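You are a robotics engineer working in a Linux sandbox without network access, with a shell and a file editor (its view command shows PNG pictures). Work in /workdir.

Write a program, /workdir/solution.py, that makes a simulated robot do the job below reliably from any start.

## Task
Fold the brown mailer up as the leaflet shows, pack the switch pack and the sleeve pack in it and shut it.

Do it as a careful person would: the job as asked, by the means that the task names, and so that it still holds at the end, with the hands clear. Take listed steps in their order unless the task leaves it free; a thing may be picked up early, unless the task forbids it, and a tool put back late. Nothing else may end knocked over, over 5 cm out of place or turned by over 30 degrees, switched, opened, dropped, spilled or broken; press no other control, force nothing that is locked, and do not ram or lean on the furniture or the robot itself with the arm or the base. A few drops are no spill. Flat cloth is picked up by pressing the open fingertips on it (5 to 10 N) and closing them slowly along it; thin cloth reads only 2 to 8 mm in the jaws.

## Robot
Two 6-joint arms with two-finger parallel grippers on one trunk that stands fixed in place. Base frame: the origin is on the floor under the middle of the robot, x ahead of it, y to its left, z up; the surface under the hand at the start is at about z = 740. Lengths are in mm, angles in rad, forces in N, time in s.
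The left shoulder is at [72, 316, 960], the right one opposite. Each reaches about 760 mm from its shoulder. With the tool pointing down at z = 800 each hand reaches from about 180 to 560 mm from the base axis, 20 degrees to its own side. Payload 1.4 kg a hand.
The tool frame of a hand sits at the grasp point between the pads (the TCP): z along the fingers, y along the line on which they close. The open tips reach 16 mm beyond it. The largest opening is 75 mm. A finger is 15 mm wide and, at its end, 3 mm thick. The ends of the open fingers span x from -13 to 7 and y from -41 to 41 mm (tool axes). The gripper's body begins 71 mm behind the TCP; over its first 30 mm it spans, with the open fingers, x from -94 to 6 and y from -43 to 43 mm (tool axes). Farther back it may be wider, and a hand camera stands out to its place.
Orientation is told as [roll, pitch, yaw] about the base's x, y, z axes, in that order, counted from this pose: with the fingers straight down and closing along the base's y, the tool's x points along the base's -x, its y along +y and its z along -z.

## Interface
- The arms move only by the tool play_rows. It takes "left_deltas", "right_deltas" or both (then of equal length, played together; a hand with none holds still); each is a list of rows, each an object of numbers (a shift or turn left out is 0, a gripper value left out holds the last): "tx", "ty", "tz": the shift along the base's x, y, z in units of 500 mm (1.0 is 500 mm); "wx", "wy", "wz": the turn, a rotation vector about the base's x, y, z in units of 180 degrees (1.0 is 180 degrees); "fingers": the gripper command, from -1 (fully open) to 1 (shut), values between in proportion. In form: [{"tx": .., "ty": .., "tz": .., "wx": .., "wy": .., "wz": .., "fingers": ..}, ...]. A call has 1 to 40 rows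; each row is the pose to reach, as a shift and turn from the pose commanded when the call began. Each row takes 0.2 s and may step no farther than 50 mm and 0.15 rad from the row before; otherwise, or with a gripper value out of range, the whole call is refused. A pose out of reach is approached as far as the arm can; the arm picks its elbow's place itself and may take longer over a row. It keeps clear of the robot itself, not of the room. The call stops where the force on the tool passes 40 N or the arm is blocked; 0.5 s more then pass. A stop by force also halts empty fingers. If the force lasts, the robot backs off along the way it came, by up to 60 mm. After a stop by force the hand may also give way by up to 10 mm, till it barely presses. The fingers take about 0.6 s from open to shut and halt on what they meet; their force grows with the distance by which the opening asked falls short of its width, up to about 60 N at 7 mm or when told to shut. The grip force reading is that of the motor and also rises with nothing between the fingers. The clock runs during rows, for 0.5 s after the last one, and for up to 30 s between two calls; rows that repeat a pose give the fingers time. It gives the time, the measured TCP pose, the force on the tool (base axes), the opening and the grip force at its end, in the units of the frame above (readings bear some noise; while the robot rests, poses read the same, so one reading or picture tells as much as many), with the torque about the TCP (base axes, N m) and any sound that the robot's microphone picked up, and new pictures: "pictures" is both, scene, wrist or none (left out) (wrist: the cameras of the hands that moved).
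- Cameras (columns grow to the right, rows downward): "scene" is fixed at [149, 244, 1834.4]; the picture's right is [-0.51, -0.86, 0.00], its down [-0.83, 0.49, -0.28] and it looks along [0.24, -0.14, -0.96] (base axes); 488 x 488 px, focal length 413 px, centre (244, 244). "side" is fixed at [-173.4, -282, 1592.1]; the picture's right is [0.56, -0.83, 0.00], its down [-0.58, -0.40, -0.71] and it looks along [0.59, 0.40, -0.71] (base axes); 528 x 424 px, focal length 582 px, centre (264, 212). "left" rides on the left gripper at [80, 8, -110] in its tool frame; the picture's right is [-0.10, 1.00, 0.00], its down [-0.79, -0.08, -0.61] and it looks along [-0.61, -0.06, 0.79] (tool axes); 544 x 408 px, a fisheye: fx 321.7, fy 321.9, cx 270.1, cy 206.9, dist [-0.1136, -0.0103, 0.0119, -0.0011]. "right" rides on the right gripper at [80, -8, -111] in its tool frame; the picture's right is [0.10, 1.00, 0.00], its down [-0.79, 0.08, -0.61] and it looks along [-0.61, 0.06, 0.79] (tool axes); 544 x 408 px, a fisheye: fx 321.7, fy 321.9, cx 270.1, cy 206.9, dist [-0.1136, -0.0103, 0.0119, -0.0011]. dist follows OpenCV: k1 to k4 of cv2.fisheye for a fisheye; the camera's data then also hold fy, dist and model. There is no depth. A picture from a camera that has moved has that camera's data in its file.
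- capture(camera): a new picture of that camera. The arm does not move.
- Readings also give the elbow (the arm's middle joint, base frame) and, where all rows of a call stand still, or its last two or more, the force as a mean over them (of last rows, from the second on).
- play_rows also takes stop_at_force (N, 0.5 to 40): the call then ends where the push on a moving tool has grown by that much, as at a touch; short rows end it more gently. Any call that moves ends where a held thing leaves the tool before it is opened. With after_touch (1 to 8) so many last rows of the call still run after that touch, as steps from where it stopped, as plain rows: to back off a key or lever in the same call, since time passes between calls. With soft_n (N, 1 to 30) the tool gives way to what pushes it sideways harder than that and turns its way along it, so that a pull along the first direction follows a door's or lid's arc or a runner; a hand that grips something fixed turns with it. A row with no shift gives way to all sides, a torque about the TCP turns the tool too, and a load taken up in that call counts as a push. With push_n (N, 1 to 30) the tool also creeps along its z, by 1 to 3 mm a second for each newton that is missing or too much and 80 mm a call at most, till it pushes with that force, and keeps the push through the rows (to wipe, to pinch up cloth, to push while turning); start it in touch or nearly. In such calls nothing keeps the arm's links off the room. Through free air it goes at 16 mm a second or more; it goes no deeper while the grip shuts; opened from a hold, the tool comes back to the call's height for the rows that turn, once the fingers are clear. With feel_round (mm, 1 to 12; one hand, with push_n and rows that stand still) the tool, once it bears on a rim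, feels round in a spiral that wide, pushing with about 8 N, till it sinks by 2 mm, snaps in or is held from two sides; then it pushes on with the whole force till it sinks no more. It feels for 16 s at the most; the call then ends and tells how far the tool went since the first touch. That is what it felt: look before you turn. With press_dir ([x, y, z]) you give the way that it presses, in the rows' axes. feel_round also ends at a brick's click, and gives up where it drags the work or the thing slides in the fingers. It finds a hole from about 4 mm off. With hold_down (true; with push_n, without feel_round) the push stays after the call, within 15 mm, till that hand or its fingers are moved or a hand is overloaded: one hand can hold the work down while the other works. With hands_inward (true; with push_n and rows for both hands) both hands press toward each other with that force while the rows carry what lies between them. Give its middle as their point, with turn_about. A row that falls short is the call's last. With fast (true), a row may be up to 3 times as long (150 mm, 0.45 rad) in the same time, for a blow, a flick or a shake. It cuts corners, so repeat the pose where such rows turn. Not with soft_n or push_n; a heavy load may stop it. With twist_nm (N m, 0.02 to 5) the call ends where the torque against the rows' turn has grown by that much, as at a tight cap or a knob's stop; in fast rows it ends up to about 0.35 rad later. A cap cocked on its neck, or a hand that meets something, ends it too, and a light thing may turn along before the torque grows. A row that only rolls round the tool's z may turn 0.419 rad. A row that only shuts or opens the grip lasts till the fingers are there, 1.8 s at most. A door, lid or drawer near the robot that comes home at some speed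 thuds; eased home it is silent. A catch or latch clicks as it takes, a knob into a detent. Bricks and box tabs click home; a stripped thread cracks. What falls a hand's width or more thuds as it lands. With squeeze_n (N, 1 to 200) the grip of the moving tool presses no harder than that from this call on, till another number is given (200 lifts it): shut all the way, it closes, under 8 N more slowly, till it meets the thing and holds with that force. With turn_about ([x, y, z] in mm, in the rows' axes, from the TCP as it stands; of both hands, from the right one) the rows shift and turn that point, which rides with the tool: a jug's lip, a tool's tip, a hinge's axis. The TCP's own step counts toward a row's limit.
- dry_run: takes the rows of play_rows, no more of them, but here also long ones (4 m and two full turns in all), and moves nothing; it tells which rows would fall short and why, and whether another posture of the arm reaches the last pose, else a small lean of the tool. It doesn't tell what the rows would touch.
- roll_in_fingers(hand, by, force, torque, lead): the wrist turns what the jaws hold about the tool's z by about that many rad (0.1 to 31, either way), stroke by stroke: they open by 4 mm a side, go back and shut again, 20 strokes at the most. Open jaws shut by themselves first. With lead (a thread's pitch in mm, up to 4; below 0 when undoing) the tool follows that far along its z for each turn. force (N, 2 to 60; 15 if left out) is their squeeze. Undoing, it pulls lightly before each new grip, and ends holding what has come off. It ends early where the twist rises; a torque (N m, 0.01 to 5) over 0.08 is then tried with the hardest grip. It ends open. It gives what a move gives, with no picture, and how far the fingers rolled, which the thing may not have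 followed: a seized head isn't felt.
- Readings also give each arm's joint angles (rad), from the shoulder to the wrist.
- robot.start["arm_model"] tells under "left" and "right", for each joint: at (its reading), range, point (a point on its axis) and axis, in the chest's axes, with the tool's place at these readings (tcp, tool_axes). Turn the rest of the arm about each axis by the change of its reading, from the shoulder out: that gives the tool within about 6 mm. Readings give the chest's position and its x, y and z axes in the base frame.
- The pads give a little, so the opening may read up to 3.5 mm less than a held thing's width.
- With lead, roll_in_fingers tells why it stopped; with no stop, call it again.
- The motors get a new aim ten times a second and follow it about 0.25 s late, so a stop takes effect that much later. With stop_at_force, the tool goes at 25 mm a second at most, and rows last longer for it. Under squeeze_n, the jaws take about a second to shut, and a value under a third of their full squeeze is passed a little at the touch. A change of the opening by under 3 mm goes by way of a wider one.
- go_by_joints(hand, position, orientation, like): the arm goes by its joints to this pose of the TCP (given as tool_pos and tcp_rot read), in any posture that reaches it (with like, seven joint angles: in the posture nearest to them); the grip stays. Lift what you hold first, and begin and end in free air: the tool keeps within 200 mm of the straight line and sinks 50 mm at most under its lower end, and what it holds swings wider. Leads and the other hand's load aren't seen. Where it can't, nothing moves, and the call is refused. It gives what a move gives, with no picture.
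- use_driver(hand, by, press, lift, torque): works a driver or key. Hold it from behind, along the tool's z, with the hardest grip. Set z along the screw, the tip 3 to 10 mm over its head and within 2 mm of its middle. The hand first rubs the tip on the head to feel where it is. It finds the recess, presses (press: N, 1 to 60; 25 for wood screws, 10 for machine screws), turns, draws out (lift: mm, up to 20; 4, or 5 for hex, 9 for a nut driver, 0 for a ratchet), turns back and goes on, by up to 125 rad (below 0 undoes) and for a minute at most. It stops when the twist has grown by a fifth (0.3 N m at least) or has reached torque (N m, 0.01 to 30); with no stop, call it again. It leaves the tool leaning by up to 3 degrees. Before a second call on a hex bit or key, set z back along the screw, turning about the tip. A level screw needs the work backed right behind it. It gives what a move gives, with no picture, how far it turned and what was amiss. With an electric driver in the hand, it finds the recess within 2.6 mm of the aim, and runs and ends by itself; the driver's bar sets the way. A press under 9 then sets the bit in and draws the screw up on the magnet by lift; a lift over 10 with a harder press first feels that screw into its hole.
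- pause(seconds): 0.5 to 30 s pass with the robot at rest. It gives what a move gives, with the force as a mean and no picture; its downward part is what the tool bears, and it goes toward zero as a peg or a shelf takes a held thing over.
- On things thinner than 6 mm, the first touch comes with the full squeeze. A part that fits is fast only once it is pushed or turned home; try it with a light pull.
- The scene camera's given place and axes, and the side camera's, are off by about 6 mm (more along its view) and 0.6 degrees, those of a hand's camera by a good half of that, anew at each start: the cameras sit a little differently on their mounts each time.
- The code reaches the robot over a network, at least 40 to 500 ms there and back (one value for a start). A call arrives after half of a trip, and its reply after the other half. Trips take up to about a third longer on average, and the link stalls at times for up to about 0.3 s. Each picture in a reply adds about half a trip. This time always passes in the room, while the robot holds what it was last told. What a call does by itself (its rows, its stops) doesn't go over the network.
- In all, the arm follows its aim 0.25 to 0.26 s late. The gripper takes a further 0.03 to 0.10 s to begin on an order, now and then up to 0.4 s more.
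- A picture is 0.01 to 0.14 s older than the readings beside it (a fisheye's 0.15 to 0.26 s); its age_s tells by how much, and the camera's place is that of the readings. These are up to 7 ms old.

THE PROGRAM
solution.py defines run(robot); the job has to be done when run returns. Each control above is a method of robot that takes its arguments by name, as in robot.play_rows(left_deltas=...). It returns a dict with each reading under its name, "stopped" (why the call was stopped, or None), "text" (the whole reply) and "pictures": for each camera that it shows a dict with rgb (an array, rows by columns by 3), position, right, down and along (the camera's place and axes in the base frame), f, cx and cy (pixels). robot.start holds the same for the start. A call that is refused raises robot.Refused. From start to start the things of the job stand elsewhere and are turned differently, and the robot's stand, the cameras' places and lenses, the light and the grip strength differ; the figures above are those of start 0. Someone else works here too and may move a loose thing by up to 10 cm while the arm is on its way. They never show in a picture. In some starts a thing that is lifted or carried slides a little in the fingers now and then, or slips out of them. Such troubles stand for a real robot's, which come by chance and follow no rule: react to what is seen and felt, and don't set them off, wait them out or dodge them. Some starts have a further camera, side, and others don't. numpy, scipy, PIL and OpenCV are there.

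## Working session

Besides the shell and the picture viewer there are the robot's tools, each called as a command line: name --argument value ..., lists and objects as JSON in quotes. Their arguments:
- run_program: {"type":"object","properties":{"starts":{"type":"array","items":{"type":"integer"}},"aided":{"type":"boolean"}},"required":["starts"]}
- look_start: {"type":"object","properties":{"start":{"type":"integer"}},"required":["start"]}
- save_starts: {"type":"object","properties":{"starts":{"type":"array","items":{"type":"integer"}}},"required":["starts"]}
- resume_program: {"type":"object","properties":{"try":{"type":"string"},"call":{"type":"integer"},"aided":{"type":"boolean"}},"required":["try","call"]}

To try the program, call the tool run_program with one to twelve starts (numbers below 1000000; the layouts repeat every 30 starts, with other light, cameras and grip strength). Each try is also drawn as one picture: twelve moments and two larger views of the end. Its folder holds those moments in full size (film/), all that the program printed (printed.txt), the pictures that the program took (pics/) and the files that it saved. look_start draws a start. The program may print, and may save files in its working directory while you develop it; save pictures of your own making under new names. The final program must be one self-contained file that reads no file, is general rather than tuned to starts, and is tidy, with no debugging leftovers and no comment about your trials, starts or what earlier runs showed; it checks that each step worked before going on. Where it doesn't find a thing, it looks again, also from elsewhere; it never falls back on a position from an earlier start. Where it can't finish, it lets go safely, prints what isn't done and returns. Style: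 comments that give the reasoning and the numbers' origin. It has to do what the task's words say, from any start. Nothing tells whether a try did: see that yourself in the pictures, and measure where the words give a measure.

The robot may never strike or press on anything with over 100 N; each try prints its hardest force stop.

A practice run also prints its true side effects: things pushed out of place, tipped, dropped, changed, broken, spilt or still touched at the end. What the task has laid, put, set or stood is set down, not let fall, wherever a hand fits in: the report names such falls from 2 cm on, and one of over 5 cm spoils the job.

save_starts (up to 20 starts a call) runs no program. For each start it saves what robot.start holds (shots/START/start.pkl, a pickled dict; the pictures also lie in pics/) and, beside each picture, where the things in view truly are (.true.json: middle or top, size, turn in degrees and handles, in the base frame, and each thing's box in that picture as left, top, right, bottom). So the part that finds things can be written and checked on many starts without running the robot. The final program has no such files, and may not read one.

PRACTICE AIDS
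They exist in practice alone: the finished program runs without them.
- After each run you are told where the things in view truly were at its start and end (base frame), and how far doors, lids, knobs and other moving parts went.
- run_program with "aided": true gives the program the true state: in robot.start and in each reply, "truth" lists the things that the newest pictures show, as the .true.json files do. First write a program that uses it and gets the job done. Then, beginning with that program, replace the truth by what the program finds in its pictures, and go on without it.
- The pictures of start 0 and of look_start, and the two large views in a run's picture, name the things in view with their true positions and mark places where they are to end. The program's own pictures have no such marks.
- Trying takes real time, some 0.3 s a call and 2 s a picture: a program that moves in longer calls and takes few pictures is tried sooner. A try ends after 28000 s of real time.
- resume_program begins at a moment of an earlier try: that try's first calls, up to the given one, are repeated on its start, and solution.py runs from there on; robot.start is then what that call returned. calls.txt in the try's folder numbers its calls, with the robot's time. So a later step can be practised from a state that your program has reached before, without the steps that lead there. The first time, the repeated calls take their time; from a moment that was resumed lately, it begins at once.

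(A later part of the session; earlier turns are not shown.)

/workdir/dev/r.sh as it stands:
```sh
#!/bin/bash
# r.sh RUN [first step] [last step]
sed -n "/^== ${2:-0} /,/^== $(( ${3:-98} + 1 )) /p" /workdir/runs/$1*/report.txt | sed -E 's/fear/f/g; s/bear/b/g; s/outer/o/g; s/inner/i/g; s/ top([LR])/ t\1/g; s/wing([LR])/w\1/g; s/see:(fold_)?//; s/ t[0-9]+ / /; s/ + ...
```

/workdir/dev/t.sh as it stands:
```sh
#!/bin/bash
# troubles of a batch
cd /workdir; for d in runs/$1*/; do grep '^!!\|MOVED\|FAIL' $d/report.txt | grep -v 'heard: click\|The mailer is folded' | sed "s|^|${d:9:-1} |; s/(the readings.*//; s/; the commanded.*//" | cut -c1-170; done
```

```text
truly, parts that move: brown mailer right front ear turns from 90 (shut) to 0 (open) degrees: -0 at the start, -28.4 to 154.5 on the way, 89.5 at the end; brown mailer right wall top turns from 90 (shut) to 0 (open) degrees: 0 at the start, -1.1 to 98.3 on the way, 87.4 at the end; brown mailer right inner wall turns from 90 (shut) to 0 (open) degrees: 0 at the start, 0 to 111.1 on the way, 91.9 at the end; brown mailer right outer wall turns from 90 (shut) to 0 (open) degrees: -0 at the start, -7.4 to 90.4 on the way, 89.5 at the end; brown mailer front wall turns from 90 (shut) to 0 (open) degrees: 0 at the start, -0.1 to 147.9 on the way, 86.9 at the end; brown mailer right back ear turns from 90 (shut) to 0 (open) degrees: 0 at the start, -25.3 to 146.1 on the way, 89.4 at the end; brown mailer left front ear turns from 90 (shut) to 0 (open) degrees: -0 at the start, -24.4 to 159.1 on the way, 89.5 at the end; brown mailer back wall turns from 90 (shut) to 0 (open) degrees: -0 at the start, -0 to 146.7 on the way, 91.1 at the end
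The mailer is folded, packed and shut.

start 174: the program ran to its end; ended at 1307 s after 514 calls; force stops 0; side effects: none; picture: runs/121_start174/film.png
truly, at the start (base frame, mm): brown mailer middle [462.0, -12.0, 742.0], turned -2.0 degrees; switch pack middle [407.0, -201.0, 749.0], turned 161.0 degrees; brown mailer inside top [462.0, -8.0, 743.0], turned -2.0 degrees; sleeve pack middle [545.0, 431.0, 748.0], turned 41.0 degrees; brown mailer left front ear middle [344.0, -93.0, 742.0], turned to -0.0 degrees (shut 90.0, open 0.0); brown mailer left wall top middle [304.0, -6.0, 742.0], turned to -0.0 degrees (shut 90.0, open 0.0); brown mailer left outer wall middle [338.0, -7.0, 742.0], turned to -0.0 degrees (shut 90.0, open 0.0); brown mailer left inner wall middle [271.0, -5.0, 742.0], turned to -0.0 degrees (shut 90.0, open 0.0); brown mailer front wall middle [459.0, -98.0, 742.0], turned to -0.0 degrees (shut 90.0, open 0.0); brown mailer left back ear middle [351.0, 78.0, 742.0], turned to -0.0 degrees (shut 90.0, open 0.0); brown mailer back wall middle [465.0, 75.0, 742.0], turned to -0.1 degrees (shut 90.0, open 0.0); brown mailer right front ear middle [574.0, -102.0, 742.0], turned to -0.0 degrees (shut 90.0, open 0.0); brown mailer left lid wing middle [364.0, 165.0, 742.0], turned to -0.0 degrees (shut 90.0, open 0.0); brown mailer right outer wall middle [586.0, -16.0, 742.0], turned to -0.0 degrees (shut 90.0, open 0.0); brown mailer lid middle [469.0, 161.0, 742.0], turned to 0.0 degrees (shut 90.0, open 0.0); brown mailer right back ear middle [580.0, 70.0, 742.0], turned to -0.0 degrees (shut 90.0, open 0.0)
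truly, at the end (base frame, mm): brown mailer middle [421.0, 0.0, 741.0], turned -93.0 degrees; rusty switch middle [410.0, -600.0, 744.0], turned -85.0 degrees; scrap tray middle [505.0, -490.0, 754.0], turned -90.0 degrees; brown mailer left wall top middle [426.0, 90.0, 803.0], turned to 88.3 degrees (shut 90.0, open 0.0); brown mailer right wall top middle [415.0, -90.0, 803.0], turned to 88.7 degrees (shut 90.0, open 0.0); brown mailer left outer wall middle [427.0, 93.0, 772.0], turned to 89.5 degrees (shut 90.0, open 0.0); switch lead middle [555.0, -587.0, 742.0]; brown mailer right outer wall middle [415.0, -93.0, 772.0], turned to 89.5 degrees (shut 90.0, open 0.0); brown mailer left inner wall middle [426.0, 86.0, 773.0], turned to 91.0 degrees (shut 90.0, open 0.0); brown mailer left lid wing middle [426.0, 81.0, 778.0], turned to 92.5 degrees (shut 90.0, open 0.0); brown mailer right inner wall middle [416.0, -86.0, 773.0], turned to 90.6 degrees (shut 90.0, open 0.0); brown mailer right lid wing middle [417.0, -81.0, 778.0], turned to 92.1 degrees (shut 90.0, open 0.0); bright switch middle [550.0, -625.0, 744.0], turned -96.0 degrees; brown mailer front wall middle [364.0, 3.0, 772.0], turned to 89.1 degrees (shut 90.0, open 0.0); brown mailer tuck flap middle [367.0, 3.0, 771.0], turned to 88.3 degrees (shut 90.0, open 0.0); brown mailer lid middle [421.0, 0.0, 800.0], turned to 91.2 degrees (shut 90.0, open 0.0)
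truly, parts that move: brown mailer left front ear turns from 90 (shut) to 0 (open) degrees: -0 at the start, -25.4 to 151.8 on the way, 89.5 at the end; brown mailer left wall top turns from 90 (shut) to 0 (open) degrees: -0 at the start, -1 to 98.3 on the way, 88.3 at the end; brown mailer left outer wall turns from 90 (shut) to 0 (open) degrees: -0 at the start, -0.2 to 90.4 on the way, 89.5 at the end; brown mailer left inner wall turns from 90 (shut) to 0 (open) degrees: -0 at the start, -0 to 111.9 on the way, 91 at the end; brown mailer front wall turns from 90 (shut) to 0 (open) degrees: -0 at the start, -0.1 to 148.2 on the way, 89.1 at the end; brown mailer left back ear turns from 90 (shut) to 0 (open) degrees: -0 at the start, -20.5 to 149.5 on the way, 89.5 at the end; brown mailer back wall turns from 90 (shut) to 0 (open) degrees: -0.1 at the start, -0.1 to 146.5 on the way, 91.2 at the end; brown mailer right front ear turns from 90 (shut) to 0 (open) degrees: -0 at the start, -29.7 to 154.3 on the way, 89.5 at the end
The mailer is folded, packed and shut.

start 175: the program ran to its end; ended at 1184 s after 521 calls; force stops 0; side effects: none; picture: runs/121_start175/film.png
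truly, at the start (base frame, mm): brown mailer middle [421.0, 47.0, 741.0], turned -69.0 degrees; switch pack middle [523.0, -206.0, 749.0], turned -146.0 degrees; brown mailer inside top [425.0, 48.0, 743.0], turned -69.0 degrees; sleeve pack middle [354.0, 451.0, 748.0], turned 163.0 degrees; brown mailer left inner wall middle [351.0, 225.0, 741.0], turned to 0.0 degrees (shut 90.0, open 0.0); brown mailer left wall top middle [363.0, 194.0, 741.0], turned to 0.0 degrees (shut 90.0, open 0.0); brown mailer left outer wall middle [376.0, 162.0, 741.0], turned to -0.0 degrees (shut 90.0, open 0.0); brown mailer left front ear middle [299.0, 122.0, 741.0], turned to -0.0 degrees (shut 90.0, open 0.0); brown mailer left back ear middle [459.0, 185.0, 741.0], turned to 0.0 degrees (shut 90.0, open 0.0); brown mailer front wall middle [340.0, 15.0, 741.0], turned to 0.0 degrees (shut 90.0, open 0.0); brown mailer left lid wing middle [544.0, 207.0, 741.0], turned to 0.0 degrees (shut 90.0, open 0.0); scrap tray middle [455.0, -490.0, 754.0], turned -90.0 degrees; brown mailer back wall middle [502.0, 78.0, 741.0], turned to -0.0 degrees (shut 90.0, open 0.0); rusty switch middle [360.0, -600.0, 744.0], turned -85.0 degrees; brown mailer lid middle [581.0, 110.0, 741.0], turned to -0.0 degrees (shut 90.0, open 0.0); switch lead middle [505.0, -587.0, 742.0]
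truly, at the end (base frame, mm): brown mailer middle [423.0, 9.0, 741.0], turned -91.0 degrees; scrap tray middle [455.0, -490.0, 754.0], turned -90.0 degrees; rusty switch middle [360.0, -600.0, 744.0], turned -85.0 degrees; switch lead middle [505.0, -587.0, 742.0]; bright switch middle [500.0, -625.0, 744.0], turned -96.0 degrees; brown mailer left wall top middle [424.0, 99.0, 803.0], turned to 89.6 degrees (shut 90.0, open 0.0); brown mailer left outer wall middle [424.0, 102.0, 772.0], turned to 89.5 degrees (shut 90.0, open 0.0); brown mailer right wall top middle [422.0, -82.0, 803.0], turned to 88.3 degrees (shut 90.0, open 0.0); brown mailer left inner wall middle [424.0, 95.0, 773.0], turned to 89.7 degrees (shut 90.0, open 0.0); brown mailer right outer wall middle [422.0, -85.0, 772.0], turned to 89.5 degrees (shut 90.0, open 0.0); brown mailer right inner wall middle [422.0, -78.0, 773.0], turned to 91.0 degrees (shut 90.0, open 0.0); brown mailer right lid wing middle [423.0, -73.0, 778.0], turned to 91.5 degrees (shut 90.0, open 0.0); brown mailer front wall middle [366.0, 9.0, 772.0], turned to 89.0 degrees (shut 90.0, open 0.0); brown mailer tuck flap middle [369.0, 9.0, 771.0], turned to 88.3 degrees (shut 90.0, open 0.0); brown mailer lid middle [423.0, 9.0, 800.0], turned to 91.3 degrees (shut 90.0, open 0.0)
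truly, parts that move: brown mailer left inner wall turns from 90 (shut) to 0 (open) degrees: 0 at the start, 0 to 109.2 on the way, 89.7 at the end; brown mailer left wall top turns from 90 (shut) to 0 (open) degrees: 0 at the start, -0.8 to 99.3 on the way, 89.6 at the end; brown mailer left outer wall turns from 90 (shut) to 0 (open) degrees: -0 at the start, -0 to 90.4 on the way, 89.5 at the end; brown mailer left front ear turns from 90 (shut) to 0 (open) degrees: -0 at the start, -24.4 to 154.1 on the way, 89.5 at the end; brown mailer left back ear turns from 90 (shut) to 0 (open) degrees: 0 at the start, -22.8 to 144.5 on the way, 89.5 at the end; brown mailer front wall turns from 90 (shut) to 0 (open) degrees: 0 at the start, 0 to 147.8 on the way, 89 at the end; brown mailer left lid wing turns from 90 (shut) to 0 (open) degrees: 0 at the start, -36.8 to 153.1 on the way, 90.7 at the end; brown mailer back wall turns from 90 (shut) to 0 (open) degrees: -0 at the start, -0.1 to 147.2 on the way, 91.1 at the end
The mailer is folded, packed and shut.

start 176: the program ran to its end; ended at 1267 s after 528 calls; force stops 0; side effects: none; picture: runs/121_start176/film.png
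truly, at the start (base frame, mm): brown mailer middle [392.0, 27.0, 742.0], turned -76.0 degrees; switch pack middle [404.0, -317.0, 749.0], turned -107.0 degrees; brown mailer inside top [395.0, 28.0, 743.0], turned -76.0 degrees; sleeve pack middle [565.0, 377.0, 748.0], turned 3.0 degrees; brown mailer right front ear middle [336.0, -105.0, 742.0], turned to -0.0 degrees (shut 90.0, open 0.0); brown mailer front wall middle [307.0, 7.0, 742.0], turned to -0.0 degrees (shut 90.0, open 0.0); brown mailer right outer wall middle [421.0, -93.0, 742.0], turned to -0.0 degrees (shut 90.0, open 0.0); brown mailer right wall top middle [429.0, -126.0, 742.0], turned to -0.0 degrees (shut 90.0, open 0.0); brown mailer right inner wall middle [437.0, -158.0, 742.0], turned to -0.0 degrees (shut 90.0, open 0.0); brown mailer left front ear middle [281.0, 119.0, 742.0], turned to -0.0 degrees (shut 90.0, open 0.0); brown mailer right back ear middle [502.0, -64.0, 742.0], turned to -0.0 degrees (shut 90.0, open 0.0); brown mailer back wall middle [476.0, 48.0, 742.0], turned to -0.0 degrees (shut 90.0, open 0.0); brown mailer left outer wall middle [362.0, 148.0, 742.0], turned to -0.0 degrees (shut 90.0, open 0.0); brown mailer left inner wall middle [346.0, 213.0, 742.0], turned to -0.0 degrees (shut 90.0, open 0.0); brown mailer left wall top middle [354.0, 181.0, 742.0], turned to -0.0 degrees (shut 90.0, open 0.0); brown mailer left back ear middle [447.0, 159.0, 742.0], turned to -0.0 degrees (shut 90.0, open 0.0)
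truly, at the end (base frame, mm): brown mailer middle [414.0, 7.0, 741.0], turned -91.0 degrees; scrap tray middle [505.0, -590.0, 754.0], turned -90.0 degrees; brown mailer left wall top middle [415.0, 98.0, 803.0], turned to 89.8 degrees (shut 90.0, open 0.0); rusty switch middle [410.0, -700.0, 744.0], turned -85.0 degrees; brown mailer left outer wall middle [415.0, 101.0, 772.0], turned to 89.5 degrees (shut 90.0, open 0.0); brown mailer right wall top middle [412.0, -83.0, 803.0], turned to 85.7 degrees (shut 90.0, open 0.0); brown mailer left inner wall middle [415.0, 94.0, 773.0], turned to 89.5 degrees (shut 90.0, open 0.0); brown mailer left lid wing middle [415.0, 89.0, 778.0], turned to 92.1 degrees (shut 90.0, open 0.0); brown mailer right outer wall middle [412.0, -86.0, 772.0], turned to 89.6 degrees (shut 90.0, open 0.0); brown mailer right inner wall middle [412.0, -79.0, 773.0], turned to 93.6 degrees (shut 90.0, open 0.0); switch lead middle [555.0, -687.0, 742.0]; brown mailer front wall middle [357.0, 8.0, 772.0], turned to 89.1 degrees (shut 90.0, open 0.0); brown mailer tuck flap middle [360.0, 8.0, 771.0], turned to 88.2 degrees (shut 90.0, open 0.0); brown mailer lid middle [414.0, 7.0, 800.0], turned to 91.4 degrees (shut 90.0, open 0.0)
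truly, parts that move: brown mailer right front ear turns from 90 (shut) to 0 (open) degrees: -0 at the start, -29.4 to 155 on the way, 89.5 at the end; brown mailer front wall turns from 90 (shut) to 0 (open) degrees: -0 at the start, -0.1 to 148.2 on the way, 89.1 at the end; brown mailer right outer wall turns from 90 (shut) to 0 (open) degrees: -0 at the start, -9.1 to 90 on the way, 89.6 at the end; brown mailer right wall top turns from 90 (shut) to 0 (open) degrees: -0 at the start, -1 to 98.2 on the way, 85.7 at the end; brown mailer right inner wall turns from 90 (shut) to 0 (open) degrees: -0 at the start, -0 to 111.1 on the way, 93.6 at the end; brown mailer left front ear turns from 90 (shut) to 0 (open) degrees: -0 at the start, -25.1 to 152.1 on the way, 89.5 at the end; brown mailer right back ear turns from 90 (shut) to 0 (open) degrees: -0 at the start, -23.2 to 150.8 on the way, 89.5 at the end; brown mailer back wall turns from 90 (shut) to 0 (open) degrees: -0 at the start, -0.1 to 146 on the way, 91 at the end
The mailer is folded, packed and shut.

start 177: the program ran to its end; ended at 1140 s after 481 calls; force stops 0; side effects: none; picture: runs/121_start177/film.png
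truly, at the start (base frame, mm): brown mailer middle [428.0, 16.0, 741.0], turned -82.0 degrees; switch pack middle [496.0, -431.0, 749.0], turned -174.0 degrees; brown mailer inside top [432.0, 16.0, 743.0], turned -82.0 degrees; sleeve pack middle [553.0, 394.0, 748.0], turned 31.0 degrees; brown mailer left front ear middle [327.0, 117.0, 741.0], turned to -0.0 degrees (shut 90.0, open 0.0); brown mailer left wall top middle [406.0, 172.0, 741.0], turned to 0.0 degrees (shut 90.0, open 0.0); brown mailer left outer wall middle [411.0, 139.0, 741.0], turned to -0.0 degrees (shut 90.0, open 0.0); brown mailer left inner wall middle [401.0, 205.0, 741.0], turned to 0.0 degrees (shut 90.0, open 0.0); brown mailer front wall middle [342.0, 4.0, 741.0], turned to 0.0 degrees (shut 90.0, open 0.0); brown mailer left back ear middle [497.0, 142.0, 741.0], turned to 0.0 degrees (shut 90.0, open 0.0); scrap tray middle [505.0, -590.0, 754.0], turned -90.0 degrees; rusty switch middle [410.0, -700.0, 744.0], turned -85.0 degrees; brown mailer back wall middle [514.0, 28.0, 741.0], turned to -0.0 degrees (shut 90.0, open 0.0); brown mailer right front ear middle [360.0, -110.0, 741.0], turned to -0.0 degrees (shut 90.0, open 0.0); brown mailer left lid wing middle [585.0, 144.0, 741.0], turned to 0.0 degrees (shut 90.0, open 0.0); brown mailer right outer wall middle [446.0, -107.0, 741.0], turned to -0.0 degrees (shut 90.0, open 0.0)
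truly, at the end (base frame, mm): brown mailer middle [415.0, 0.0, 741.0], turned -91.0 degrees; scrap tray middle [505.0, -590.0, 754.0], turned -90.0 degrees; brown mailer left wall top middle [416.0, 90.0, 803.0], turned to 90.2 degrees (shut 90.0, open 0.0); brown mailer right wall top middle [414.0, -90.0, 803.0], turned to 84.1 degrees (shut 90.0, open 0.0); rusty switch middle [410.0, -700.0, 744.0], turned -85.0 degrees; brown mailer left outer wall middle [416.0, 94.0, 772.0], turned to 89.5 degrees (shut 90.0, open 0.0); brown mailer right outer wall middle [414.0, -93.0, 772.0], turned to 89.6 degrees (shut 90.0, open 0.0); brown mailer left inner wall middle [416.0, 86.0, 772.0], turned to 89.1 degrees (shut 90.0, open 0.0); brown mailer right inner wall middle [414.0, -86.0, 773.0], turned to 95.2 degrees (shut 90.0, open 0.0); switch lead middle [555.0, -687.0, 742.0]; brown mailer front wall middle [358.0, 1.0, 772.0], turned to 89.1 degrees (shut 90.0, open 0.0); brown mailer tuck flap middle [361.0, 1.0, 771.0], turned to 88.3 degrees (shut 90.0, open 0.0); brown mailer lid middle [415.0, 0.0, 800.0], turned to 91.2 degrees (shut 90.0, open 0.0)
truly, parts that move: brown mailer left front ear turns from 90 (shut) to 0 (open) degrees: -0 at the start, -24.9 to 153 on the way, 89.5 at the end; brown mailer left wall top turns from 90 (shut) to 0 (open) degrees: 0 at the start, -1 to 98.2 on the way, 90.2 at the end; brown mailer left outer wall turns from 90 (shut) to 0 (open) degrees: -0 at the start, -0.7 to 90 on the way, 89.5 at the end; brown mailer left inner wall turns from 90 (shut) to 0 (open) degrees: 0 at the start, 0 to 111.2 on the way, 89.1 at the end; brown mailer front wall turns from 90 (shut) to 0 (open) degrees: 0 at the start, 0 to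 148 on the way, 89.1 at the end; brown mailer left back ear turns from 90 (shut) to 0 (open) degrees: 0 at the start, -22.7 to 152.6 on the way, 89.5 at the end; brown mailer back wall turns from 90 (shut) to 0 (open) degrees: -0 at the start, -0.1 to 147.2 on the way, 91.2 at the end; brown mailer right front ear turns from 90 (shut) to 0 (open) degrees: -0 at the start, -29 to 156.2 on the way, 89.5 at the end
The mailer is folded, packed and shut.

start 178: the program ran to its end; ended at 1280 s after 508 calls; force stops 0; side effects: none; picture: runs/121_start178/film.png
truly, at the start (base frame, mm): brown mailer middle [381.0, 109.0, 742.0], turned -104.0 degrees; switch pack middle [457.0, -226.0, 749.0], turned 153.0 degrees; brown mailer inside top [385.0, 108.0, 743.0], turned -104.0 degrees; sleeve pack middle [548.0, 391.0, 748.0], turned -72.0 degrees; scrap tray middle [455.0, -490.0, 754.0], turned -90.0 degrees; rusty switch middle [360.0, -600.0, 744.0], turned -85.0 degrees; switch lead middle [505.0, -587.0, 742.0]; bright switch middle [500.0, -625.0, 744.0], turned -96.0 degrees; brown mailer left inner wall middle [426.0, 294.0, 742.0], turned to -0.0 degrees (shut 90.0, open 0.0); brown mailer left front ear middle [325.0, 241.0, 742.0], turned to -0.0 degrees (shut 90.0, open 0.0); brown mailer right inner wall middle [336.0, -77.0, 742.0], turned to -0.0 degrees (shut 90.0, open 0.0); brown mailer left wall top middle [419.0, 262.0, 742.0], turned to -0.0 degrees (shut 90.0, open 0.0); brown mailer left outer wall middle [411.0, 229.0, 742.0], turned to -0.0 degrees (shut 90.0, open 0.0); brown mailer right wall top middle [343.0, -45.0, 742.0], turned to -0.0 degrees (shut 90.0, open 0.0)
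truly, at the end (base frame, mm): brown mailer middle [424.0, 4.0, 741.0], turned -95.0 degrees; scrap tray middle [455.0, -490.0, 754.0], turned -90.0 degrees; rusty switch middle [360.0, -600.0, 744.0], turned -85.0 degrees; switch lead middle [505.0, -587.0, 742.0]; bright switch middle [500.0, -625.0, 744.0], turned -96.0 degrees; brown mailer left wall top middle [431.0, 94.0, 803.0], turned to 89.4 degrees (shut 90.0, open 0.0); brown mailer right wall top middle [417.0, -86.0, 803.0], turned to 84.4 degrees (shut 90.0, open 0.0); brown mailer left outer wall middle [431.0, 97.0, 772.0], turned to 89.5 degrees (shut 90.0, open 0.0); brown mailer right outer wall middle [416.0, -89.0, 772.0], turned to 89.6 degrees (shut 90.0, open 0.0); brown mailer left inner wall middle [430.0, 90.0, 773.0], turned to 89.9 degrees (shut 90.0, open 0.0); brown mailer right inner wall middle [417.0, -82.0, 773.0], turned to 94.9 degrees (shut 90.0, open 0.0); brown mailer front wall middle [367.0, 8.0, 772.0], turned to 89.1 degrees (shut 90.0, open 0.0); brown mailer tuck flap middle [370.0, 8.0, 771.0], turned to 88.1 degrees (shut 90.0, open 0.0); brown mailer lid middle [424.0, 4.0, 800.0], turned to 91.4 degrees (shut 90.0, open 0.0)
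truly, parts that move: brown mailer left inner wall turns from 90 (shut) to 0 (open) degrees: -0 at the start, -0 to 111.6 on the way, 89.9 at the end; brown mailer left front ear turns from 90 (shut) to 0 (open) degrees: -0 at the start, -24.6 to 159.5 on the way, 89.5 at the end; brown mailer right inner wall turns from 90 (shut) to 0 (open) degrees: -0 at the start, -0.1 to 110.8 on the way, 94.9 at the end; brown mailer left wall top turns from 90 (shut) to 0 (open) degrees: -0 at the start, -0.8 to 98.2 on the way, 89.4 at the end; brown mailer left outer wall turns from 90 (shut) to 0 (open) degrees: -0 at the start, -0.8 to 90.4 on the way, 89.5 at the end; brown mailer right wall top turns from 90 (shut) to 0 (open) degrees: -0 at the start, -1.2 to 93.5 on the way, 84.4 at the end; brown mailer front wall turns from 90 (shut) to 0 (open) degrees: -0 at the start, -0 to 147.8 on the way, 89.1 at the end; brown mailer back wall turns from 90 (shut) to 0 (open) degrees: -0 at the start, -0.2 to 146.8 on the way, 91 at the end
The mailer is folded, packed and shut.

start 179: the program ran to its end; ended at 1271 s after 546 calls; force stops 0; side effects: none; picture: runs/121_start179/film.png
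truly, at the start (base frame, mm): brown mailer middle [354.0, 57.0, 741.0], turned -83.0 degrees; switch pack middle [412.0, -296.0, 749.0], turned -151.0 degrees; brown mailer inside top [358.0, 58.0, 743.0], turned -83.0 degrees; sleeve pack middle [442.0, 360.0, 748.0], turned -74.0 degrees; brown mailer right front ear middle [284.0, -68.0, 741.0], turned to -0.0 degrees (shut 90.0, open 0.0); brown mailer front wall middle [268.0, 46.0, 741.0], turned to 0.0 degrees (shut 90.0, open 0.0); brown mailer right outer wall middle [370.0, -66.0, 741.0], turned to -0.0 degrees (shut 90.0, open 0.0); brown mailer right wall top middle [374.0, -99.0, 741.0], turned to 0.0 degrees (shut 90.0, open 0.0); brown mailer right inner wall middle [379.0, -132.0, 741.0], turned to 0.0 degrees (shut 90.0, open 0.0); brown mailer right back ear middle [454.0, -46.0, 741.0], turned to 0.0 degrees (shut 90.0, open 0.0); brown mailer left front ear middle [255.0, 160.0, 741.0], turned to -0.0 degrees (shut 90.0, open 0.0); brown mailer back wall middle [441.0, 68.0, 741.0], turned to -0.0 degrees (shut 90.0, open 0.0); brown mailer left outer wall middle [339.0, 180.0, 741.0], turned to -0.0 degrees (shut 90.0, open 0.0); brown mailer left inner wall middle [330.0, 247.0, 741.0], turned to 0.0 degrees (shut 90.0, open 0.0); brown mailer left wall top middle [334.0, 214.0, 741.0], turned to 0.0 degrees (shut 90.0, open 0.0); brown mailer right lid wing middle [539.0, -24.0, 741.0], turned to 0.0 degrees (shut 90.0, open 0.0)
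truly, at the end (base frame, mm): brown mailer middle [430.0, -14.0, 741.0], turned -97.0 degrees; scrap tray middle [455.0, -540.0, 754.0], turned -90.0 degrees; rusty switch middle [360.0, -650.0, 744.0], turned -85.0 degrees; brown mailer right wall top middle [418.0, -103.0, 803.0], turned to 88.9 degrees (shut 90.0, open 0.0); switch lead middle [505.0, -637.0, 742.0]; brown mailer right outer wall middle [417.0, -107.0, 772.0], turned to 89.5 degrees (shut 90.0, open 0.0); brown mailer right inner wall middle [418.0, -100.0, 773.0], turned to 90.4 degrees (shut 90.0, open 0.0); brown mailer right lid wing middle [420.0, -95.0, 778.0], turned to 91.9 degrees (shut 90.0, open 0.0); brown mailer left wall top middle [441.0, 76.0, 803.0], turned to 86.3 degrees (shut 90.0, open 0.0); brown mailer left outer wall middle [442.0, 79.0, 772.0], turned to 89.6 degrees (shut 90.0, open 0.0); bright switch middle [500.0, -675.0, 744.0], turned -96.0 degrees; brown mailer left inner wall middle [441.0, 72.0, 773.0], turned to 93.1 degrees (shut 90.0, open 0.0); brown mailer lid middle [430.0, -14.0, 800.0], turned to 91.3 degrees (shut 90.0, open 0.0); brown mailer front wall middle [373.0, -6.0, 772.0], turned to 89.1 degrees (shut 90.0, open 0.0); brown mailer tuck flap middle [376.0, -7.0, 771.0], turned to 88.2 degrees (shut 90.0, open 0.0)
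truly, parts that move: brown mailer right front ear turns from 90 (shut) to 0 (open) degrees: -0 at the start, -28.6 to 154.9 on the way, 89.5 at the end; brown mailer front wall turns from 90 (shut) to 0 (open) degrees: 0 at the start, 0 to 147.9 on the way, 89.1 at the end; brown mailer right outer wall turns from 90 (shut) to 0 (open) degrees: -0 at the start, -7.7 to 90.4 on the way, 89.5 at the end; brown mailer right wall top turns from 90 (shut) to 0 (open) degrees: 0 at the start, -0.8 to 98.4 on the way, 88.9 at the end; brown mailer right inner wall turns from 90 (shut) to 0 (open) degrees: 0 at the start, -0.2 to 111.4 on the way, 90.4 at the end; brown mailer right back ear turns from 90 (shut) to 0 (open) degrees: 0 at the start, -24.3 to 145.8 on the way, 89.5 at the end; brown mailer left front ear turns from 90 (shut) to 0 (open) degrees: -0 at the start, -24.6 to 156.9 on the way, 89.5 at the end; brown mailer back wall turns from 90 (shut) to 0 (open) degrees: -0 at the start, -0.2 to 146.4 on the way, 91.1 at the end
The mailer is folded, packed and shut.
```

```bash
cd /workdir; bash dev/t.sh 121; python3 dev/prys.py 121; python3 dev/prys.py 103
```

```text
start170 !! fold the back wall: the left hand's jaws read 0.0 mm on the ear
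start170 !!    # 516 stopped in row 13 (left hand): the held thing left the tool
start172 !! locate pick sleeve pack 380
start175 !! locate pick switch pack 333
start179 245 t535 see:fold_ear FAIL | 410,0,0 e(-9,-3,-3) back=83/72 bearL=88/83 bearR=71/86 fearL=94/87
start179 !! fold the right back ear: the mailer does not look as it should
12 0 1 12 F [0. 0. 0.] felt [-0.1 -5.3  0. ] [1.  0.5 0.8] miss [  1.7 -12.6 -36.4] [0.6 0.7 0.9] shift [1.5 0.8 0.2] [23, 24, 25]
13 0 1 12 F [0. 0. 0.] felt [-0.6 -5.4 -0.1] [1.  0.5 0.6] miss [  0.9 -13.4 -36.4] [1.3 1.1 1.1] shift [ 1.9  0.2 -0.1] [24, 24, 25]
12 0 0 10 F [0. 0. 0.] felt [ 4.3 -3.4  0.4] [0.7 2.1 0.9] miss [  1.1  -9.6 -36.2] [ 0.9 10.6  0.8] shift [0.9 0.3 0.2] [0, 0, 4]
12 0 1 2 F [0. 0. 0.] felt [ 2.6 -4.7  0.5] [1.  0.6 0.3] miss [  1.5 -14.7 -37.3] [0.4 0.  0.2] shift [0.5 1.  0.5] [19]
12 1 0 1 F [0. 0. 0.] felt [ 3.2  0.6 -1.2] [0. 0. 0.] miss [ -1.4  14.3 -35.5] [0. 0. 0.] shift [ 2. -1.  0.] [0]
12 1 1 9 F [0. 0. 0.] felt [ 3.1 -3.7  0.7] [0.8 0.6 0.5] miss [  1.1  -9.4 -36.3] [0.7 2.4 0.8] shift [0.9 0.7 0.1] [24, 25, 26]
12 2 0 1 F [0. 0. 0.] felt [ 5.5  1.1 -1.9] [0. 0. 0.] miss [ -0.6  15.9 -34.3] [0. 0. 0.] shift [0. 0. 0.] [0]
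12 3 0 1 F [0. 0. 0.] felt [ 3.2  0.6 -0.5] [0. 0. 0.] miss [ -1.5  16.7 -34.2] [0. 0. 0.] shift [1. 0. 0.] [0]
13 0 0 1 F [0. 0. 0.] felt [ 3.  -5.3  1.7] [0. 0. 0.] miss [ -0.1 -15.8 -37.7] [0. 0. 0.] shift [1. 1. 0.] [4]
13 0 1 11 F [0. 0. 0.] felt [ 4.  -4.1  0.8] [0.8 0.4 0.5] miss [  1.4 -13.8 -36.3] [0.9 0.9 0.7] shift [1.4 0.4 0.1] [18, 25, 26]
13 1 1 1 F [0. 0. 0.] felt [ 4.  -2.9  1.2] [0. 0. 0.] miss [  2.2  -6.  -35.3] [0. 0. 0.] shift [2. 1. 0.] [26]
```

```bash
cd /workdir; cat src/*.py > solution.py; python3 -m py_compile solution.py; cp solution.py dev/final_d.py; grep -n "truth\|open(\|YAWS\|np.load\|pickle\|imwrite\|\.save" solution.py; awk 'length>120' solution.py | wc -l; wc solution.py; python3 -m pyflakes solution.py 2>&1 | head; bash dev/r.sh 121_start179 10 10
```

```text
1198:        priors = [w.saved()]
1201:            priors.append(w.saved())
1205:            results.append((self.explain(views, doubt), w.saved(), prior))
1214:        w, before = self.world, self.world.saved()
1225:                before = w.saved()
1533:            before = w.saved()
0
  2296  15758 118314 solution.py
python3.13: No module named pyflakes
== 10 fold the right back ear
237 ear 0.92 410,0,0 e(-2,7,1) bL=88/83 fL=94/87
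241 top R (48,-68,32) m(3,-7,-1) op0.1 410,0,0 e(-9,-3,-4) back=84 bR=117
245 ear FAIL 410,0,0 e(-9,-3,-3) back=83/72 bL=88/83 bR=71/86 fL=94/87
!! fold the right back ear: the mailer does not look as it should
250 recover 0.89 411,5,2 e(-4,8,1) bL=88/84 bR=71/84 fL=94/86
258 ear 0.96 412,4,3 e(-4,7,2) bR=71/84 fL=94/86
265 top R (46,-64,33) m(1,-2,0) op0.0 412,4,3 e(-4,7,1) back=67 bR=145
269 ear 0.94 413,4,3 e(-3,7,1) bR=87 fL=94/86
ck 270 t595
== 11 fold the right front ear
```

run_program --starts '[180,181,182,183,184,185,186,187,188,189,190,191]'

```text
start 180: the program ran to its end; ended at 1230 s after 501 calls; force stops 0; side effects: none; picture: runs/122_start180/film.png
truly, at the start (base frame, mm): brown mailer middle [401.0, 179.0, 742.0], turned -28.0 degrees; switch pack middle [436.0, -243.0, 749.0], turned 123.0 degrees; brown mailer inside top [403.0, 182.0, 743.0], turned -28.0 degrees; sleeve pack middle [453.0, 497.0, 748.0], turned -148.0 degrees; scrap tray middle [405.0, -490.0, 754.0], turned -90.0 degrees; rusty switch middle [310.0, -600.0, 744.0], turned -85.0 degrees; brown mailer left lid wing middle [389.0, 381.0, 742.0], turned to -0.0 degrees (shut 90.0, open 0.0); switch lead middle [455.0, -587.0, 742.0]; brown mailer left inner wall middle [232.0, 267.0, 742.0], turned to -0.0 degrees (shut 90.0, open 0.0); brown mailer left back ear middle [339.0, 308.0, 742.0], turned to -0.0 degrees (shut 90.0, open 0.0); bright switch middle [450.0, -625.0, 744.0], turned -96.0 degrees; brown mailer left wall top middle [261.0, 252.0, 742.0], turned to -0.0 degrees (shut 90.0, open 0.0); brown mailer left outer wall middle [291.0, 236.0, 742.0], turned to -0.0 degrees (shut 90.0, open 0.0); brown mailer lid middle [481.0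, 332.0, 742.0], turned to 0.0 degrees (shut 90.0, open 0.0); brown mailer tuck flap middle [519.0, 404.0, 741.0], turned to 0.0 degrees (shut 90.0, open 0.0); brown mailer back wall middle [442.0, 256.0, 742.0], turned to -0.0 degrees (shut 90.0, open 0.0)
truly, at the end (base frame, mm): brown mailer middle [431.0, 14.0, 741.0], turned -101.0 degrees; switch pack middle [431.0, 16.0, 752.0], turned -101.0 degrees; brown mailer inside top [435.0, 13.0, 743.0], turned -101.0 degrees; sleeve pack middle [429.0, 11.0, 769.0], turned 79.0 degrees; scrap tray middle [405.0, -490.0, 754.0], turned -90.0 degrees; rusty switch middle [310.0, -600.0, 744.0], turned -85.0 degrees; switch lead middle [455.0, -587.0, 742.0]; bright switch middle [450.0, -625.0, 744.0], turned -96.0 degrees; brown mailer left front ear middle [417.0, 109.0, 771.0], turned to 89.5 degrees (shut 90.0, open 0.0); brown mailer left wall top middle [448.0, 103.0, 803.0], turned to 84.8 degrees (shut 90.0, open 0.0); brown mailer left outer wall middle [449.0, 106.0, 772.0], turned to 89.6 degrees (shut 90.0, open 0.0); brown mailer left inner wall middle [448.0, 99.0, 773.0], turned to 94.5 degrees (shut 90.0, open 0.0); brown mailer left lid wing middle [448.0, 94.0, 778.0], turned to 90.8 degrees (shut 90.0, open 0.0); brown mailer right wall top middle [414.0, -75.0, 803.0], turned to 88.4 degrees (shut 90.0, open 0.0); brown mailer right front ear middle [383.0, -68.0, 771.0], turned to 89.5 degrees (shut 90.0, open 0.0); brown mailer right outer wall middle [414.0, -78.0, 772.0], turned to 89.5 degrees (shut 90.0, open 0.0)
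truly, parts that move: brown mailer left lid wing turns from 90 (shut) to 0 (open) degrees: -0 at the start, -38.9 to 152.6 on the way, 90.8 at the end; brown mailer left inner wall turns from 90 (shut) to 0 (open) degrees: -0 at the start, -0 to 111.7 on the way, 94.5 at the end; brown mailer left back ear turns from 90 (shut) to 0 (open) degrees: -0 at the start, -23.2 to 145.4 on the way, 89.5 at the end; brown mailer left wall top turns from 90 (shut) to 0 (open) degrees: -0 at the start, -0.7 to 98.3 on the way, 84.8 at the end; brown mailer left outer wall turns from 90 (shut) to 0 (open) degrees: -0 at the start, -0.2 to 90.1 on the way, 89.6 at the end; brown mailer lid turns from 90 (shut) to 0 (open) degrees: 0 at the start, -20 to 91.4 on the way, 91.4 at the end; brown mailer tuck flap turns from 90 (shut) to 0 (open) degrees: 0 at the start, -0.5 to 115.8 on the way, 88.1 at the end; brown mailer back wall turns from 90 (shut) to 0 (open) degrees: -0 at the start, -0.1 to 147.4 on the way, 91 at the end
The mailer is folded, packed and shut.

start 181: the program ran to its end; ended at 1294 s after 482 calls; force stops 1, the hardest at 40 N; side effects: none; picture: runs/122_start181/film.png
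truly, at the start (base frame, mm): brown mailer middle [538.0, 83.0, 742.0], turned 60.0 degrees; switch pack middle [524.0, -172.0, 749.0], turned -156.0 degrees; brown mailer inside top [535.0, 85.0, 743.0], turned 60.0 degrees; sleeve pack middle [467.0, 415.0, 748.0], turned -149.0 degrees; rusty switch middle [410.0, -550.0, 744.0], turned -85.0 degrees; scrap tray middle [505.0, -440.0, 754.0], turned -90.0 degrees; brown mailer tuck flap middle [319.0, 212.0, 741.0], turned to 0.0 degrees (shut 90.0, open 0.0); switch lead middle [555.0, -537.0, 742.0]; bright switch middle [550.0, -575.0, 744.0], turned -96.0 degrees; brown mailer right lid wing middle [442.0, 261.0, 742.0], turned to -0.0 degrees (shut 90.0, open 0.0); brown mailer lid middle [390.0, 170.0, 742.0], turned to -0.0 degrees (shut 90.0, open 0.0)
truly, at the end (base frame, mm): brown mailer middle [413.0, -3.0, 741.0], turned -93.0 degrees; switch pack middle [412.0, -2.0, 752.0], turned -94.0 degrees; brown mailer inside top [417.0, -3.0, 743.0], turned -93.0 degrees; sleeve pack middle [411.0, -3.0, 769.0], turned 87.0 degrees; rusty switch middle [410.0, -550.0, 744.0], turned -85.0 degrees; scrap tray middle [505.0, -440.0, 754.0], turned -90.0 degrees; switch lead middle [555.0, -537.0, 742.0]; brown mailer right wall top middle [409.0, -93.0, 803.0], turned to 90.0 degrees (shut 90.0, open 0.0); brown mailer left wall top middle [418.0, 87.0, 802.0], turned to 90.5 degrees (shut 90.0, open 0.0); brown mailer left front ear middle [386.0, 89.0, 771.0], turned to 89.5 degrees (shut 90.0, open 0.0); bright switch middle [550.0, -575.0, 744.0], turned -96.0 degrees; brown mailer right front ear middle [377.0, -91.0, 771.0], turned to 89.5 degrees (shut 90.0, open 0.0); brown mailer right outer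 wall middle [409.0, -96.0, 772.0], turned to 89.5 degrees (shut 90.0, open 0.0); brown mailer left outer wall middle [418.0, 90.0, 772.0], turned to 89.5 degrees (shut 90.0, open 0.0); brown mailer right inner wall middle [409.0, -89.0, 773.0], turned to 89.3 degrees (shut 90.0, open 0.0); brown mailer left inner wall middle [417.0, 83.0, 772.0], turned to 88.8 degrees (shut 90.0, open 0.0)
truly, parts that move: brown mailer tuck flap turns from 90 (shut) to 0 (open) degrees: 0 at the start, -0.1 to 114.5 on the way, 88.2 at the end; brown mailer right lid wing turns from 90 (shut) to 0 (open) degrees: -0 at the start, -0 to 153.9 on the way, 91.3 at the end; brown mailer lid turns from 90 (shut) to 0 (open) degrees: -0 at the start, -21.8 to 91.4 on the way, 91.4 at the end; brown mailer back wall turns from 90 (shut) to 0 (open) degrees: -0 at the start, -0.1 to 147.3 on the way, 91 at the end; brown mailer left back ear turns from 90 (shut) to 0 (open) degrees: -0 at the start, -23 to 149.4 on the way, 89.5 at the end; brown mailer left lid wing turns from 90 (shut) to 0 (open) degrees: -0 at the start, -38.7 to 153.7 on the way, 91.8 at the end; brown mailer right back ear turns from 90 (shut) to 0 (open) degrees: -0 at the start, -27.1 to 148.7 on the way, 89.5 at the end; brown mailer left outer wall turns from 90 (shut) to 0 (open) degrees: -0 at the start, -0.8 to 90 on the way, 89.5 at the end
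The mailer is folded, packed and shut.

start 182: the program ran to its end; ended at 1250 s after 527 calls; force stops 0; side effects: none; picture: runs/122_start182/film.png
truly, at the start (base frame, mm): brown mailer middle [422.0, 13.0, 741.0], turned -83.0 degrees; switch pack middle [360.0, -340.0, 749.0], turned -102.0 degrees; brown mailer inside top [426.0, 14.0, 743.0], turned -83.0 degrees; sleeve pack middle [382.0, 327.0, 748.0], turned -140.0 degrees; brown mailer right front ear middle [351.0, -111.0, 741.0], turned to -0.0 degrees (shut 90.0, open 0.0); brown mailer front wall middle [336.0, 3.0, 741.0], turned to 0.0 degrees (shut 90.0, open 0.0); brown mailer right outer wall middle [438.0, -110.0, 741.0], turned to -0.0 degrees (shut 90.0, open 0.0); brown mailer right wall top middle [442.0, -143.0, 741.0], turned to 0.0 degrees (shut 90.0, open 0.0); brown mailer right inner wall middle [446.0, -176.0, 741.0], turned to 0.0 degrees (shut 90.0, open 0.0); brown mailer left front ear middle [323.0, 117.0, 741.0], turned to -0.0 degrees (shut 90.0, open 0.0); brown mailer left outer wall middle [407.0, 136.0, 741.0], turned to -0.0 degrees (shut 90.0, open 0.0); brown mailer left wall top middle [402.0, 170.0, 741.0], turned to 0.0 degrees (shut 90.0, open 0.0); brown mailer right back ear middle [521.0, -90.0, 741.0], turned to 0.0 degrees (shut 90.0, open 0.0); brown mailer left inner wall middle [398.0, 203.0, 741.0], turned to 0.0 degrees (shut 90.0, open 0.0); brown mailer back wall middle [509.0, 24.0, 741.0], turned to -0.0 degrees (shut 90.0, open 0.0); brown mailer left back ear middle [493.0, 138.0, 741.0], turned to 0.0 degrees (shut 90.0, open 0.0)
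truly, at the end (base frame, mm): brown mailer middle [408.0, 1.0, 741.0], turned -92.0 degrees; switch pack middle [405.0, 2.0, 752.0], turned -93.0 degrees; sleeve pack middle [407.0, 2.0, 769.0], turned 88.0 degrees; scrap tray middle [505.0, -540.0, 754.0], turned -90.0 degrees; rusty switch middle [410.0, -650.0, 744.0], turned -85.0 degrees; brown mailer right wall top middle [406.0, -89.0, 803.0], turned to 90.2 degrees (shut 90.0, open 0.0); brown mailer left wall top middle [411.0, 91.0, 803.0], turned to 90.0 degrees (shut 90.0, open 0.0); brown mailer right front ear middle [374.0, -88.0, 771.0], turned to 89.5 degrees (shut 90.0, open 0.0); brown mailer left front ear middle [379.0, 92.0, 771.0], turned to 89.5 degrees (shut 90.0, open 0.0); brown mailer right outer wall middle [406.0, -92.0, 772.0], turned to 89.5 degrees (shut 90.0, open 0.0); brown mailer left outer wall middle [411.0, 95.0, 772.0], turned to 89.5 degrees (shut 90.0, open 0.0); brown mailer right inner wall middle [406.0, -85.0, 772.0], turned to 89.2 degrees (shut 90.0, open 0.0); brown mailer right lid wing middle [407.0, -80.0, 778.0], turned to 91.4 degrees (shut 90.0, open 0.0); brown mailer left inner wall middle [411.0, 87.0, 773.0], turned to 89.3 degrees (shut 90.0, open 0.0); brown mailer left lid wing middle [411.0, 82.0, 778.0], turned to 92.3 degrees (shut 90.0, open 0.0); brown mailer right back ear middle [437.0, -90.0, 770.0], turned to 89.5 degrees (shut 90.0, open 0.0)
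truly, parts that move: brown mailer right front ear turns from 90 (shut) to 0 (open) degrees: -0 at the start, -28.4 to 157.9 on the way, 89.5 at the end; brown mailer front wall turns from 90 (shut) to 0 (open) degrees: 0 at the start, -0.1 to 147.8 on the way, 89.1 at the end; brown mailer right outer wall turns from 90 (shut) to 0 (open) degrees: -0 at the start, -8.6 to 90.4 on the way, 89.5 at the end; brown mailer right wall top turns from 90 (shut) to 0 (open) degrees: 0 at the start, -0.9 to 99.1 on the way, 90.2 at the end; brown mailer right inner wall turns from 90 (shut) to 0 (open) degrees: 0 at the start, -0.1 to 110.9 on the way, 89.2 at the end; brown mailer left front ear turns from 90 (shut) to 0 (open) degrees: -0 at the start, -24.3 to 157.1 on the way, 89.5 at the end; brown mailer left outer wall turns from 90 (shut) to 0 (open) degrees: -0 at the start, -0.6 to 90.4 on the way, 89.5 at the end; brown mailer left wall top turns from 90 (shut) to 0 (open) degrees: 0 at the start, -0.9 to 98.1 on the way, 90 at the end
fold the right back ear: the mailer does not look as it should
The mailer is folded, packed and shut.

start 183: the program ran to its end; ended at 1280 s after 538 calls; force stops 0; side effects: none; picture: runs/122_start183/film.png
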